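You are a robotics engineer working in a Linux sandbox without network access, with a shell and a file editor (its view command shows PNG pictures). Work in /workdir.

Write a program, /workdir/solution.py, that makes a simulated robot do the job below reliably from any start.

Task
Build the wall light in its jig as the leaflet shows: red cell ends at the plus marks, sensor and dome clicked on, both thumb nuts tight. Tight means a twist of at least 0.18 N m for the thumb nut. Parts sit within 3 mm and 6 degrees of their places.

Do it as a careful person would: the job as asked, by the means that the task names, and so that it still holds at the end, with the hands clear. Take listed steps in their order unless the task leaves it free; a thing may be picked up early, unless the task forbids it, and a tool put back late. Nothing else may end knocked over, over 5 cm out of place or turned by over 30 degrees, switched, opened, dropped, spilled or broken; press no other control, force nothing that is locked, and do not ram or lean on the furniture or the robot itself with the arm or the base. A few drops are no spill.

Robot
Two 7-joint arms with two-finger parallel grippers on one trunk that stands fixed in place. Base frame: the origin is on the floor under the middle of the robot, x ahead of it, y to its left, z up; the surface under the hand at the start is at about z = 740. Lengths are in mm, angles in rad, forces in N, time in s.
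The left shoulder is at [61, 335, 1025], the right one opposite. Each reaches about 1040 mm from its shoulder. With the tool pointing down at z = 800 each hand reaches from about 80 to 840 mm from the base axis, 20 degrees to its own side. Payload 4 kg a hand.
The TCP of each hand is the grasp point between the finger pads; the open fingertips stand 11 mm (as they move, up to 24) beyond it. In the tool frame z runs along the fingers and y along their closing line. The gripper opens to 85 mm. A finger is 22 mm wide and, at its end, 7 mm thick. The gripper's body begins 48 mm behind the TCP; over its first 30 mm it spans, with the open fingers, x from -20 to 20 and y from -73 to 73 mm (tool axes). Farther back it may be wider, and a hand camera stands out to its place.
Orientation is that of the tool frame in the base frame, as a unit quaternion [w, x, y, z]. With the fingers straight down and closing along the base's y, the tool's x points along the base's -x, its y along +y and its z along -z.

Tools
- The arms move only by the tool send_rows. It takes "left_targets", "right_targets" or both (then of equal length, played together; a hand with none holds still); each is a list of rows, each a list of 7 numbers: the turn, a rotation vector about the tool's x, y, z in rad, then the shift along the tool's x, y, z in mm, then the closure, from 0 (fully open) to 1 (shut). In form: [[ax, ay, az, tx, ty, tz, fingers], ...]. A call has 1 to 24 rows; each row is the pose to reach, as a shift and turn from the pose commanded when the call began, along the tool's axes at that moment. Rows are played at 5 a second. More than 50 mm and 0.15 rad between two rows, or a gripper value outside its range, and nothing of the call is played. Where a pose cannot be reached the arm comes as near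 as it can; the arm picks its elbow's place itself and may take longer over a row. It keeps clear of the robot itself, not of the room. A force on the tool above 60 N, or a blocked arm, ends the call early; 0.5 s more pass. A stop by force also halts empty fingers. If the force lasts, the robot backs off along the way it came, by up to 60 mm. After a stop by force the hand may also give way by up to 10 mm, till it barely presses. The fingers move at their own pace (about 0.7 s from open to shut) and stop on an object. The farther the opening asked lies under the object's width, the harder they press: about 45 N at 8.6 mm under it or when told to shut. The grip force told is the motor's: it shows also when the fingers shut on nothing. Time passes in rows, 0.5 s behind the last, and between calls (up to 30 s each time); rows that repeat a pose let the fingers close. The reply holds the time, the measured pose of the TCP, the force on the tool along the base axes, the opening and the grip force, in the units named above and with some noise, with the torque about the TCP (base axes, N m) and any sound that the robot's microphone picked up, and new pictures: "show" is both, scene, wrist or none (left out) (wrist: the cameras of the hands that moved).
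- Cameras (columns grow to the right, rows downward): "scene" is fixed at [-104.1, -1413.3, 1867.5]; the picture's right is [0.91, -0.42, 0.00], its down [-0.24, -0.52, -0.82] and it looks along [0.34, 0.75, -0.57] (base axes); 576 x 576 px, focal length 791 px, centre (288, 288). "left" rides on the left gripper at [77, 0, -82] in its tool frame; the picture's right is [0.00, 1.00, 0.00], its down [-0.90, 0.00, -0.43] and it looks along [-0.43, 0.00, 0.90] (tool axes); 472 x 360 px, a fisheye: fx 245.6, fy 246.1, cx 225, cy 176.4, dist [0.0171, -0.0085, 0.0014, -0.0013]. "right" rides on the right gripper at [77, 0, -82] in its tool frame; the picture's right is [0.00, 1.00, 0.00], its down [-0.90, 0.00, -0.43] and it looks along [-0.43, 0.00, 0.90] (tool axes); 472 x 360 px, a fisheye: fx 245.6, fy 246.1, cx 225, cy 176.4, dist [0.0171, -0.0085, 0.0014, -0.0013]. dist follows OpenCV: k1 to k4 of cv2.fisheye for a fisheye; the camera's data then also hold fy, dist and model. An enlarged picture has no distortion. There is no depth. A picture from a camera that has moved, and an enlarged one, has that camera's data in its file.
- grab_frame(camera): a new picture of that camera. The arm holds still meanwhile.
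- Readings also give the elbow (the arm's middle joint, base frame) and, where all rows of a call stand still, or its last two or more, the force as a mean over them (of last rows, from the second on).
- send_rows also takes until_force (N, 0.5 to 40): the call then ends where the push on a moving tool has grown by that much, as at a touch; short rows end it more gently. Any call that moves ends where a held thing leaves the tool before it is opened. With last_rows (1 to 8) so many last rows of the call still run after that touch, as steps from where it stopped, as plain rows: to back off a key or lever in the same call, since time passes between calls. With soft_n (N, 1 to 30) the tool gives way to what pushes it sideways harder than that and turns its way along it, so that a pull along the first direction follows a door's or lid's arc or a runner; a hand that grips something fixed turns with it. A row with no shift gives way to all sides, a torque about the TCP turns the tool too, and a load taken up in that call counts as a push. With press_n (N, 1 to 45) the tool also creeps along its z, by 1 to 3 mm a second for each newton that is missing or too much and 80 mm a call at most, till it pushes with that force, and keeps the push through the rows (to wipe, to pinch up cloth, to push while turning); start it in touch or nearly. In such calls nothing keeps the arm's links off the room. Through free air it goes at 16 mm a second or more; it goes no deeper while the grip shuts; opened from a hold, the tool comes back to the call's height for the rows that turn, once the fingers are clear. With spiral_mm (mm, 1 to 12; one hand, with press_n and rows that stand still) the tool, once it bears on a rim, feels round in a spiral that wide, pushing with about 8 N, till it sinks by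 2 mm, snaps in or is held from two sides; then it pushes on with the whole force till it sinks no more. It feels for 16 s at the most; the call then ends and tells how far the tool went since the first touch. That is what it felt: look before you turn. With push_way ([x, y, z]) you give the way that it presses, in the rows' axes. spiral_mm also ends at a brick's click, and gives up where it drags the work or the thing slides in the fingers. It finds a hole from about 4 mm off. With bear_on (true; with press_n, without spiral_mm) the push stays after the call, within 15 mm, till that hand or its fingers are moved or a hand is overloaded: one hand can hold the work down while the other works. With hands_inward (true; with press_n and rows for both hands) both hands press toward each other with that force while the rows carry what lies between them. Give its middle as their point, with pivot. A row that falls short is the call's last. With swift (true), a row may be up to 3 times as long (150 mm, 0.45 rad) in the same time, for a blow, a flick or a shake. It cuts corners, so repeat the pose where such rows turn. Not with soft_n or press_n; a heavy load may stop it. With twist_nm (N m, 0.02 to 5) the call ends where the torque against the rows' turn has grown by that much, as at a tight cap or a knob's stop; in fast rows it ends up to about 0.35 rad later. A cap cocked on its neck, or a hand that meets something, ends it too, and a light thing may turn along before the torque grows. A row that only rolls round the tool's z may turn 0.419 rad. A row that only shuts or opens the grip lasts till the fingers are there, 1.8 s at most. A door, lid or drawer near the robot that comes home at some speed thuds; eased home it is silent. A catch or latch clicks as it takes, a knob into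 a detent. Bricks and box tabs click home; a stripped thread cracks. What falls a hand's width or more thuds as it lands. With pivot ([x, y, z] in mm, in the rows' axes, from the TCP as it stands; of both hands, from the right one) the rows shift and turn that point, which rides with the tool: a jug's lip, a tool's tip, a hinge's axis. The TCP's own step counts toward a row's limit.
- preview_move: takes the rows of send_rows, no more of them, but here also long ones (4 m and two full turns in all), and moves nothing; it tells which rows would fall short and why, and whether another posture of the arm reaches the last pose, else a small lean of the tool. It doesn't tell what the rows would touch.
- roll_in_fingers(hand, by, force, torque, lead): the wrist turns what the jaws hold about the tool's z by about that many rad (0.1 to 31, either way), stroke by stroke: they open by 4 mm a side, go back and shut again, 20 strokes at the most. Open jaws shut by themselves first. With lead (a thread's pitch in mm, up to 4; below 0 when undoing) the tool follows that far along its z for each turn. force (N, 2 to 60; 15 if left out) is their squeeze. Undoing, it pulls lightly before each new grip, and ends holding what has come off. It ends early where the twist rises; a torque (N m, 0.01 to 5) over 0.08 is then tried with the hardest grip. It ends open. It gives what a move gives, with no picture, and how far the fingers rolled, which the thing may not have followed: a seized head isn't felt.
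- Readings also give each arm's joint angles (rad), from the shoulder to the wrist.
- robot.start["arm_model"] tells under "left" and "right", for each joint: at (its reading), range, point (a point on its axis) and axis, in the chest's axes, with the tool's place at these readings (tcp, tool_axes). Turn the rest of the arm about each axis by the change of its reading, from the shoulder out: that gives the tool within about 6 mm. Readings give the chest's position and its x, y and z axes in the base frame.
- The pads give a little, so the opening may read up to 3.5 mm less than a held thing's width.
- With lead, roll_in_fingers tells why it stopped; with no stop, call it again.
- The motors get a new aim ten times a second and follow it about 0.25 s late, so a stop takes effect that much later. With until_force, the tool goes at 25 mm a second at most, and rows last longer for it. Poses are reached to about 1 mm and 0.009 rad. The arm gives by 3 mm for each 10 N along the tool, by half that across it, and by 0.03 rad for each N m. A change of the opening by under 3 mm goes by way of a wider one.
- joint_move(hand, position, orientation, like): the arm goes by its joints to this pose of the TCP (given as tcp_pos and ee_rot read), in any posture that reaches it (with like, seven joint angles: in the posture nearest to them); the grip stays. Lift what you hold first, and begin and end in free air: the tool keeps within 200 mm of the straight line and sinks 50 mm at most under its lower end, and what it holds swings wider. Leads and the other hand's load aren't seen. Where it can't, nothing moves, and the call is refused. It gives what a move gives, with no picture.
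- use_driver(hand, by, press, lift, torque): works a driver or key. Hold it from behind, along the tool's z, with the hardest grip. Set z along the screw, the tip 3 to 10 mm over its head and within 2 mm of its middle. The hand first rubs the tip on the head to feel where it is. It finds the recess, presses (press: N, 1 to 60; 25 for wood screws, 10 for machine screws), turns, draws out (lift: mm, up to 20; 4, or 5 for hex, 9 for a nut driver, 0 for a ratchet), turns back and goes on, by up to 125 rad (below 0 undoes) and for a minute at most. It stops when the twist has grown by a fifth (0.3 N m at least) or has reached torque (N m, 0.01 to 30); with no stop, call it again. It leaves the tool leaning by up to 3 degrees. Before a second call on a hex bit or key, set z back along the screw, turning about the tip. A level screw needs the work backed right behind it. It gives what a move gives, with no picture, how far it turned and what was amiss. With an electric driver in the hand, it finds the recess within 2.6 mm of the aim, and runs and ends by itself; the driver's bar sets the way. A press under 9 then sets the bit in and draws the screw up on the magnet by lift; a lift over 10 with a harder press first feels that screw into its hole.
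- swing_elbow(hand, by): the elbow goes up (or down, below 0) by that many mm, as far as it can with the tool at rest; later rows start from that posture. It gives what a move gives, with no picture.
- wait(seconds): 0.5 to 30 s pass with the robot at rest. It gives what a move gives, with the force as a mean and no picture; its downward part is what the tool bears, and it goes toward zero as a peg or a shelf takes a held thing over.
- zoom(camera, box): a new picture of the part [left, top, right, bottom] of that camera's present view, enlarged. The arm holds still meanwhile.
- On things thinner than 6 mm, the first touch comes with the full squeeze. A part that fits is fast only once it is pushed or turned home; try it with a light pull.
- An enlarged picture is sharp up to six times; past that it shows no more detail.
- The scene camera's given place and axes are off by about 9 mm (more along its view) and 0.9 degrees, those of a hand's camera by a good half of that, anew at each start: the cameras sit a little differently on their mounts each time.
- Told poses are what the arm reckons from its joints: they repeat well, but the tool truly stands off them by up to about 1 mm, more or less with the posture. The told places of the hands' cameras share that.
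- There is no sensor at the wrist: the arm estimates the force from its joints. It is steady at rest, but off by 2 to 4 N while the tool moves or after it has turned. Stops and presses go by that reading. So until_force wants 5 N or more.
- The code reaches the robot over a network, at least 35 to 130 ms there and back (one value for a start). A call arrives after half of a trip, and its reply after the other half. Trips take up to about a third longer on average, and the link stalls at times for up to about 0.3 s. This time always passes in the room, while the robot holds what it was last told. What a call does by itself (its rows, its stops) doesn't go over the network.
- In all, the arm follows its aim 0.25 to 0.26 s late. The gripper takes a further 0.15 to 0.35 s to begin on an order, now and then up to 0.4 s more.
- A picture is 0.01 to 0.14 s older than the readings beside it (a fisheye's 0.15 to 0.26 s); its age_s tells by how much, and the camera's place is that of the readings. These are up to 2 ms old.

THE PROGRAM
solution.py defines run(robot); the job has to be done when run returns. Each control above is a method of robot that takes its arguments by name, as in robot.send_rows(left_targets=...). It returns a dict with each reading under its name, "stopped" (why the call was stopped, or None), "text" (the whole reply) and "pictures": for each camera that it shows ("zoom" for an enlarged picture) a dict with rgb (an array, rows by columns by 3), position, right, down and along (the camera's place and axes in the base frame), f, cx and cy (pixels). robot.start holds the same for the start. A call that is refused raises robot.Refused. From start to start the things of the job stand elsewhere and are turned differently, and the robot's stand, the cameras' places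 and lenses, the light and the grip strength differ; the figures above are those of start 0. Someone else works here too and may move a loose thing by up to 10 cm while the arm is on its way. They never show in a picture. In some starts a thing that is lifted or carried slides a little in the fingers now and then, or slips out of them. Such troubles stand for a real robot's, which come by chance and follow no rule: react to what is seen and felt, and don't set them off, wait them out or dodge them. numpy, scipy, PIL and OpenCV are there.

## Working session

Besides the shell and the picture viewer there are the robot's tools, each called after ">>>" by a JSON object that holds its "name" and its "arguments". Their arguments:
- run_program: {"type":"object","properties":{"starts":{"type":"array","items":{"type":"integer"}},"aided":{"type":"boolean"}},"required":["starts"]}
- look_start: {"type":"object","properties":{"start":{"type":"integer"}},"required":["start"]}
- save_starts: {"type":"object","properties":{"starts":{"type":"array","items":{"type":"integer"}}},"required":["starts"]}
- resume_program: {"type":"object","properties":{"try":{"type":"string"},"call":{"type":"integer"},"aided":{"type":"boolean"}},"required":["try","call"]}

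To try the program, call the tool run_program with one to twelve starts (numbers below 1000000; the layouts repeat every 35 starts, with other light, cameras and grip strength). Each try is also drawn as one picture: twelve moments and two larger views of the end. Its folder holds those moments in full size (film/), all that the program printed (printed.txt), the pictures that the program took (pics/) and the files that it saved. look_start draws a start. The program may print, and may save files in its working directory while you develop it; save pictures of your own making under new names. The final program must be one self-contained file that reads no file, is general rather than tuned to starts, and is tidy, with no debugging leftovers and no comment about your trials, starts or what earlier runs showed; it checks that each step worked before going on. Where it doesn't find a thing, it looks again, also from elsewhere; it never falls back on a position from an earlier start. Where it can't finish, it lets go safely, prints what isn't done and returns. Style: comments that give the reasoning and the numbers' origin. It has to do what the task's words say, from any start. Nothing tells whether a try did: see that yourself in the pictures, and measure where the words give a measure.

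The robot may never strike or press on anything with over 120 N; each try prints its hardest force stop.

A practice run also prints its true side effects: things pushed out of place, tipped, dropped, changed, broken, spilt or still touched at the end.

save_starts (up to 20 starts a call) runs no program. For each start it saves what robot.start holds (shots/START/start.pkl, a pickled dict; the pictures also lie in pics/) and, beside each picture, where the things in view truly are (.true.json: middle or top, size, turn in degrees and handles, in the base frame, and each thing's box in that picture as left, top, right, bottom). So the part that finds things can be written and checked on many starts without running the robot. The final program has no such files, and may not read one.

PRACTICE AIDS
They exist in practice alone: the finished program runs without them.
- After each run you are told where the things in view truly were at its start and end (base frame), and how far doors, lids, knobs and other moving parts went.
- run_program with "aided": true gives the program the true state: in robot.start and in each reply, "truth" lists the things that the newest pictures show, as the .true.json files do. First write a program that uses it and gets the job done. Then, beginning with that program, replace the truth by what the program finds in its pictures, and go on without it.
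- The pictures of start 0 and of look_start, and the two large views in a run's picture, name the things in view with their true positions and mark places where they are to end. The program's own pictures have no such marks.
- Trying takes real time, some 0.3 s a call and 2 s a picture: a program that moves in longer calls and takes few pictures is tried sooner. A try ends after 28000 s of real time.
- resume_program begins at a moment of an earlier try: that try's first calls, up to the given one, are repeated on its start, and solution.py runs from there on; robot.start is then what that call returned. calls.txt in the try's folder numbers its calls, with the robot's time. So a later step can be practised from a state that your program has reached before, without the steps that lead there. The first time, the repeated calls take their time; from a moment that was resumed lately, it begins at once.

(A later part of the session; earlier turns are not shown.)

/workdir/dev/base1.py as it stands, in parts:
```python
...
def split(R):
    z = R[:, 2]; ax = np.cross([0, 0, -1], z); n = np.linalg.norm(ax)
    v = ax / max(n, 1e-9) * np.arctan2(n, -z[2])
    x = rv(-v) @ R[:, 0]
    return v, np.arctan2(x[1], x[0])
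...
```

View /workdir/runs/058_start184/film.png

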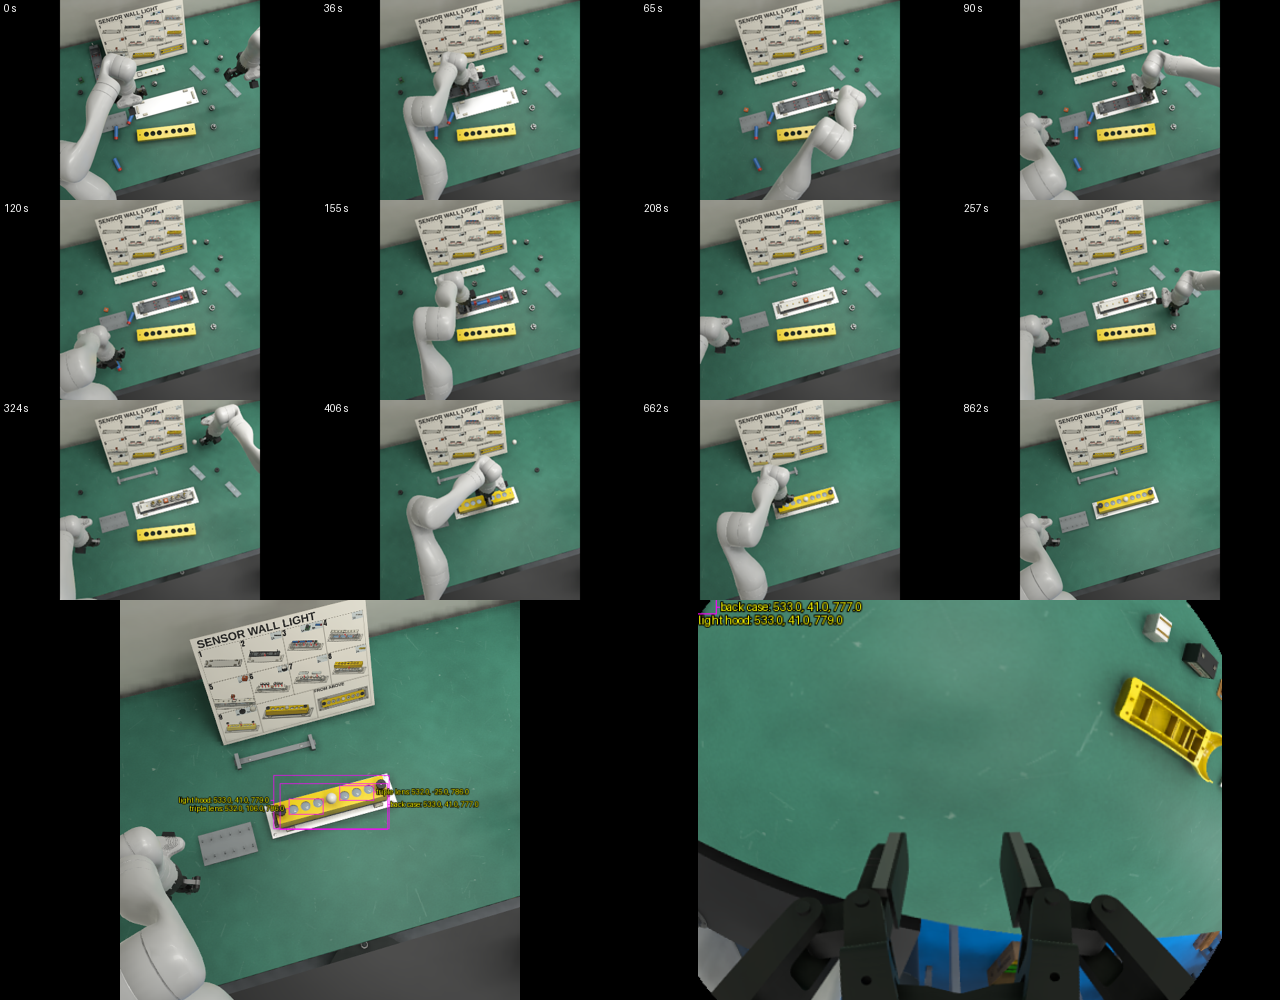

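View /workdir/runs/058_start189/film.png

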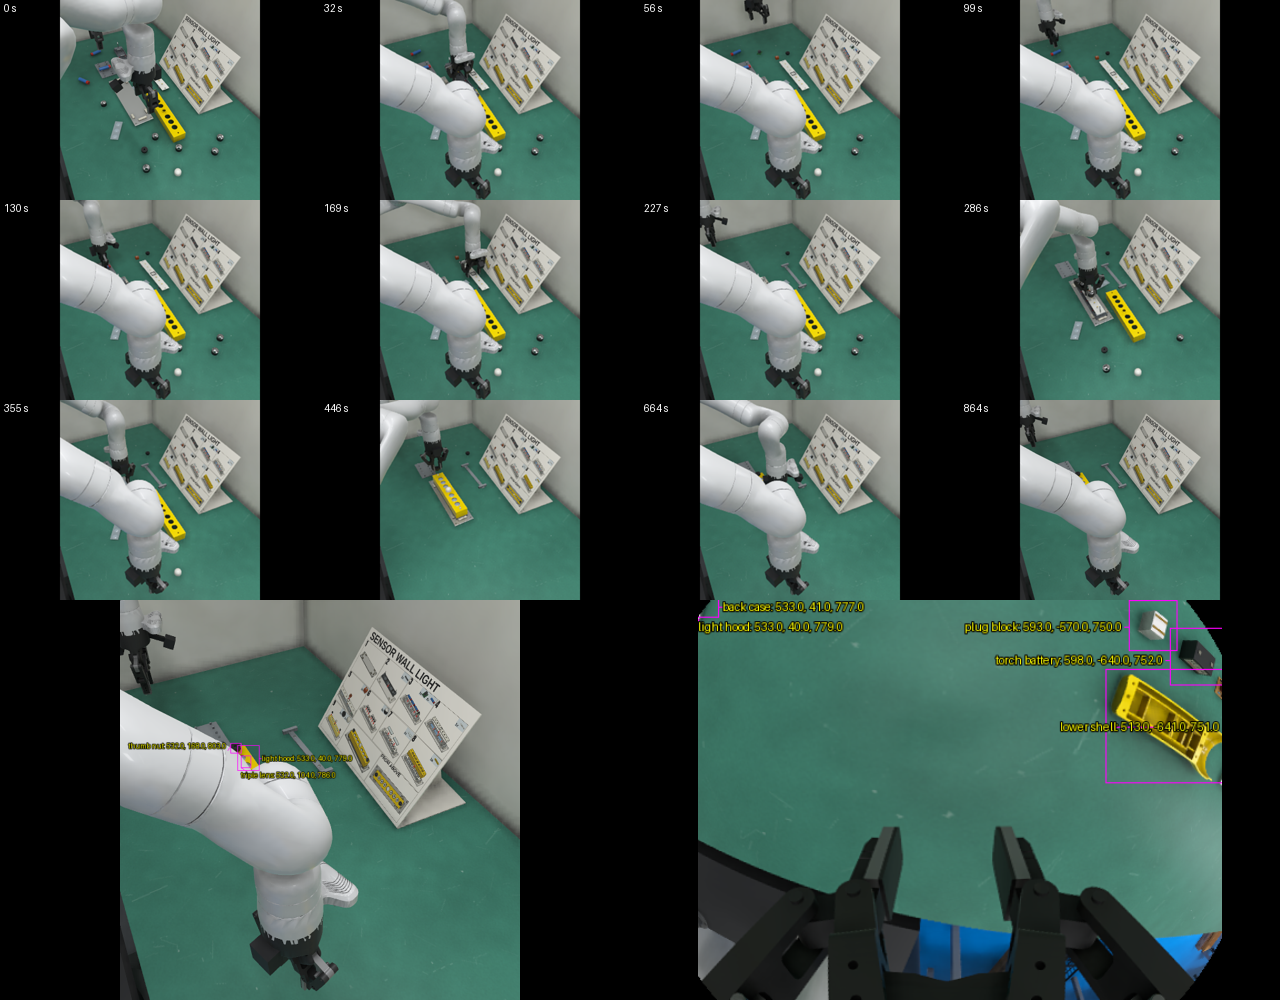

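View /workdir/runs/058_start191/film.png

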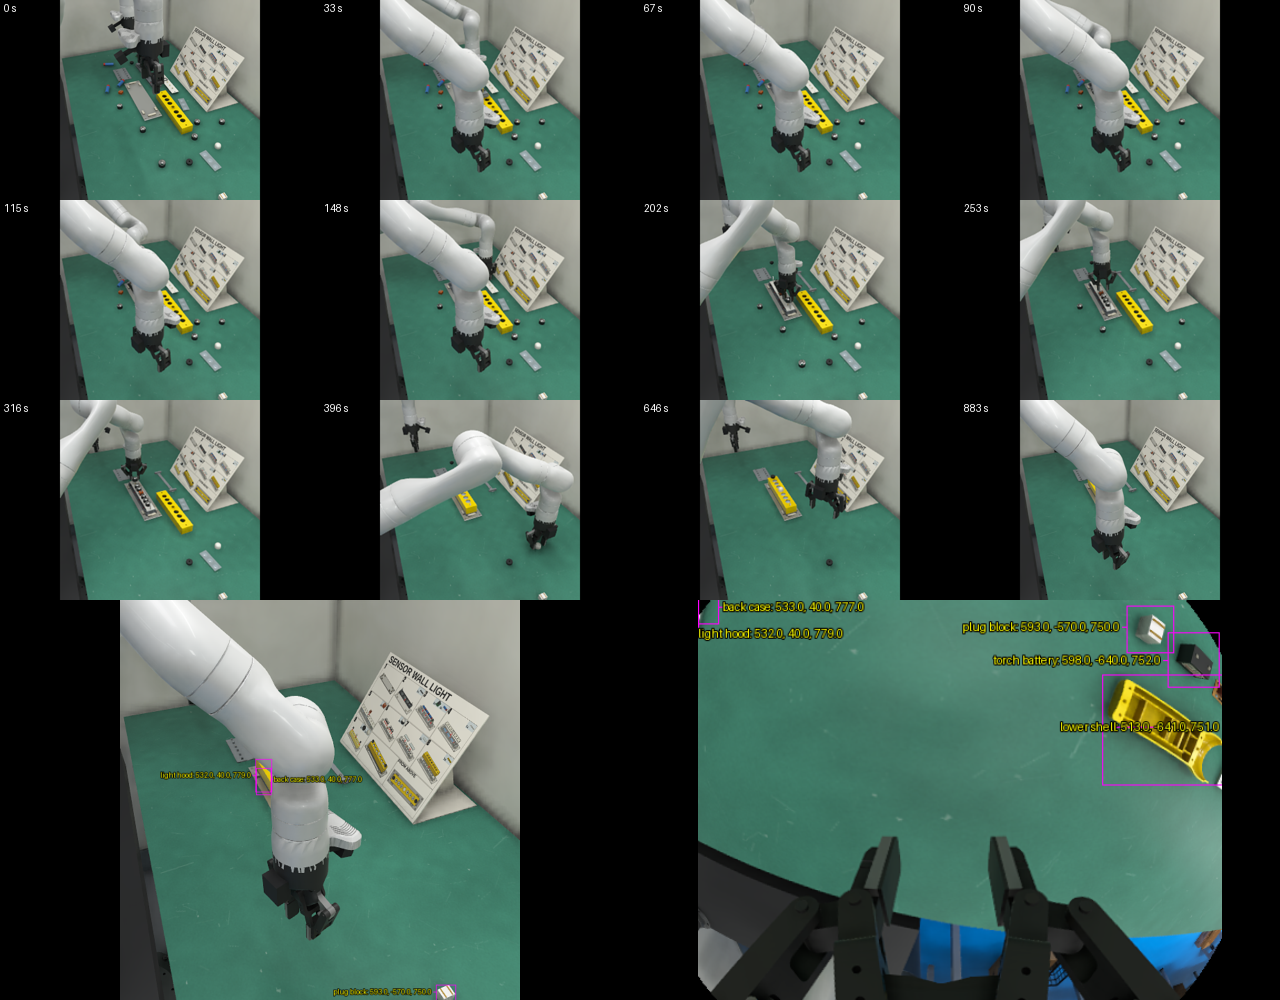

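```bash
cd /workdir; md5sum solution.py; python -m py_compile solution.py && echo compiles
for s in 189 191; do echo "== $s"; tail -n 12 runs/058_start$s/calls.txt | cut -c1-100; ls runs/058_start$s/pics/*.png | tail -n 4; done
python - <<'E'
import glob
from PIL import Image, ImageDraw
M=Image.new('RGB',(4*340,2*340))
for r,s in enumerate((189,191)):
    for k,f in enumerate(sorted(glob.glob(f'/workdir/runs/058_start{s}/pics/*.png'))[-4:]):
        im=Image.open(f).convert('RGB'); im.thumbnail((340,340))
        ImageDraw.Draw(im).text((3,3),f"{s} {f.split('/')[-1]}",fill=(255,0,0))
        M.paste(im,(k*340,r*340))
M.save('/workdir/tmp/last_189_191.png')
E
```

```text
7dd7fc2b1521e661f98ff02d92166ca1  solution.py
compiles
== 189
280 664.5 s zoom
281 665.5 s send_rows
282 668.1 s send_rows
283 669.6 s send_rows
284 733.0 s roll_in_fingers
285 805.5 s roll_in_fingers
286 845.5 s roll_in_fingers
287 857.7 s roll_in_fingers
288 858.7 s send_rows
289 860.0 s send_rows
290 860.1 s zoom
291 863.7 s send_rows
runs/058_start189/pics/314_zoom.png
runs/058_start189/pics/317_zoom.png
runs/058_start189/pics/321_zoom.png
runs/058_start189/pics/334_zoom.png
== 191
291 671.8 s send_rows
292 674.3 s send_rows
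293 675.6 s send_rows
294 740.8 s roll_in_fingers
295 800.3 s roll_in_fingers
296 862.1 s roll_in_fingers
297 875.5 s roll_in_fingers
298 876.6 s send_rows
299 878.0 s send_rows
300 878.0 s zoom
301 881.1 s send_rows
302 883.0 s send_rows
runs/058_start191/pics/328_zoom.png
runs/058_start191/pics/331_zoom.png
runs/058_start191/pics/333_zoom.png
runs/058_start191/pics/346_zoom.png
```

View /workdir/tmp/last_189_191.png

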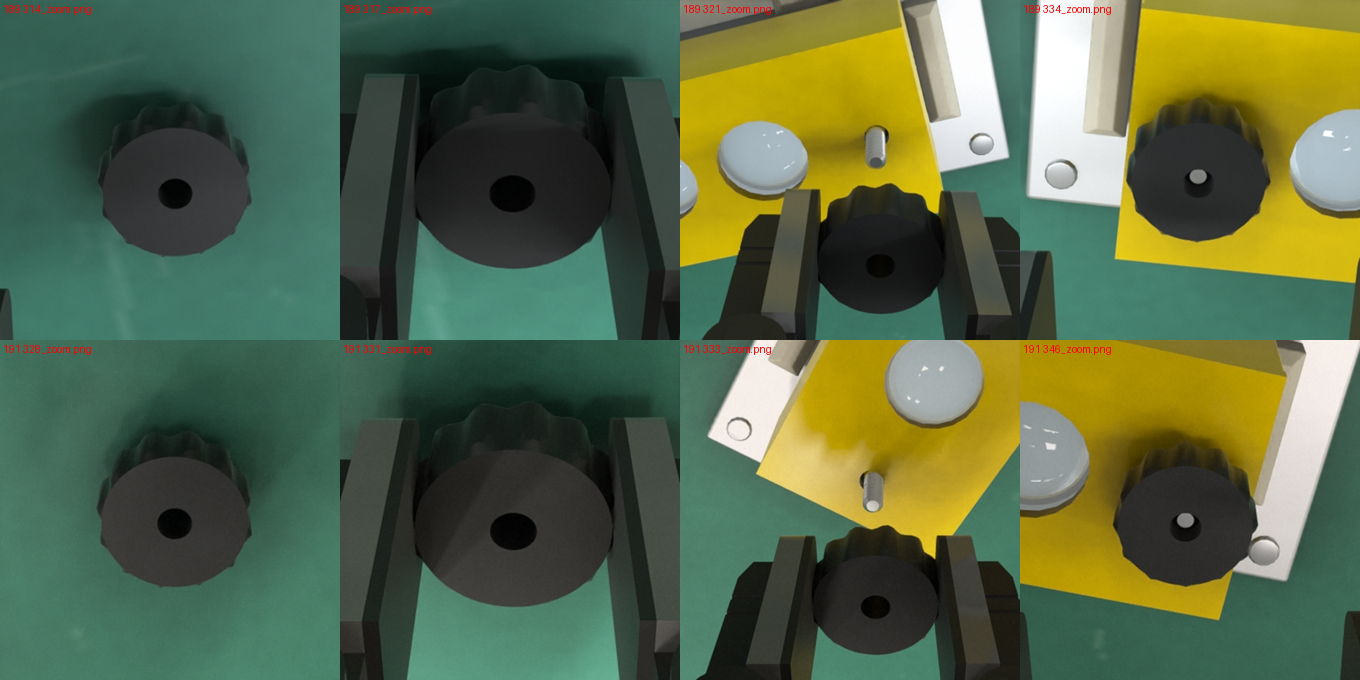

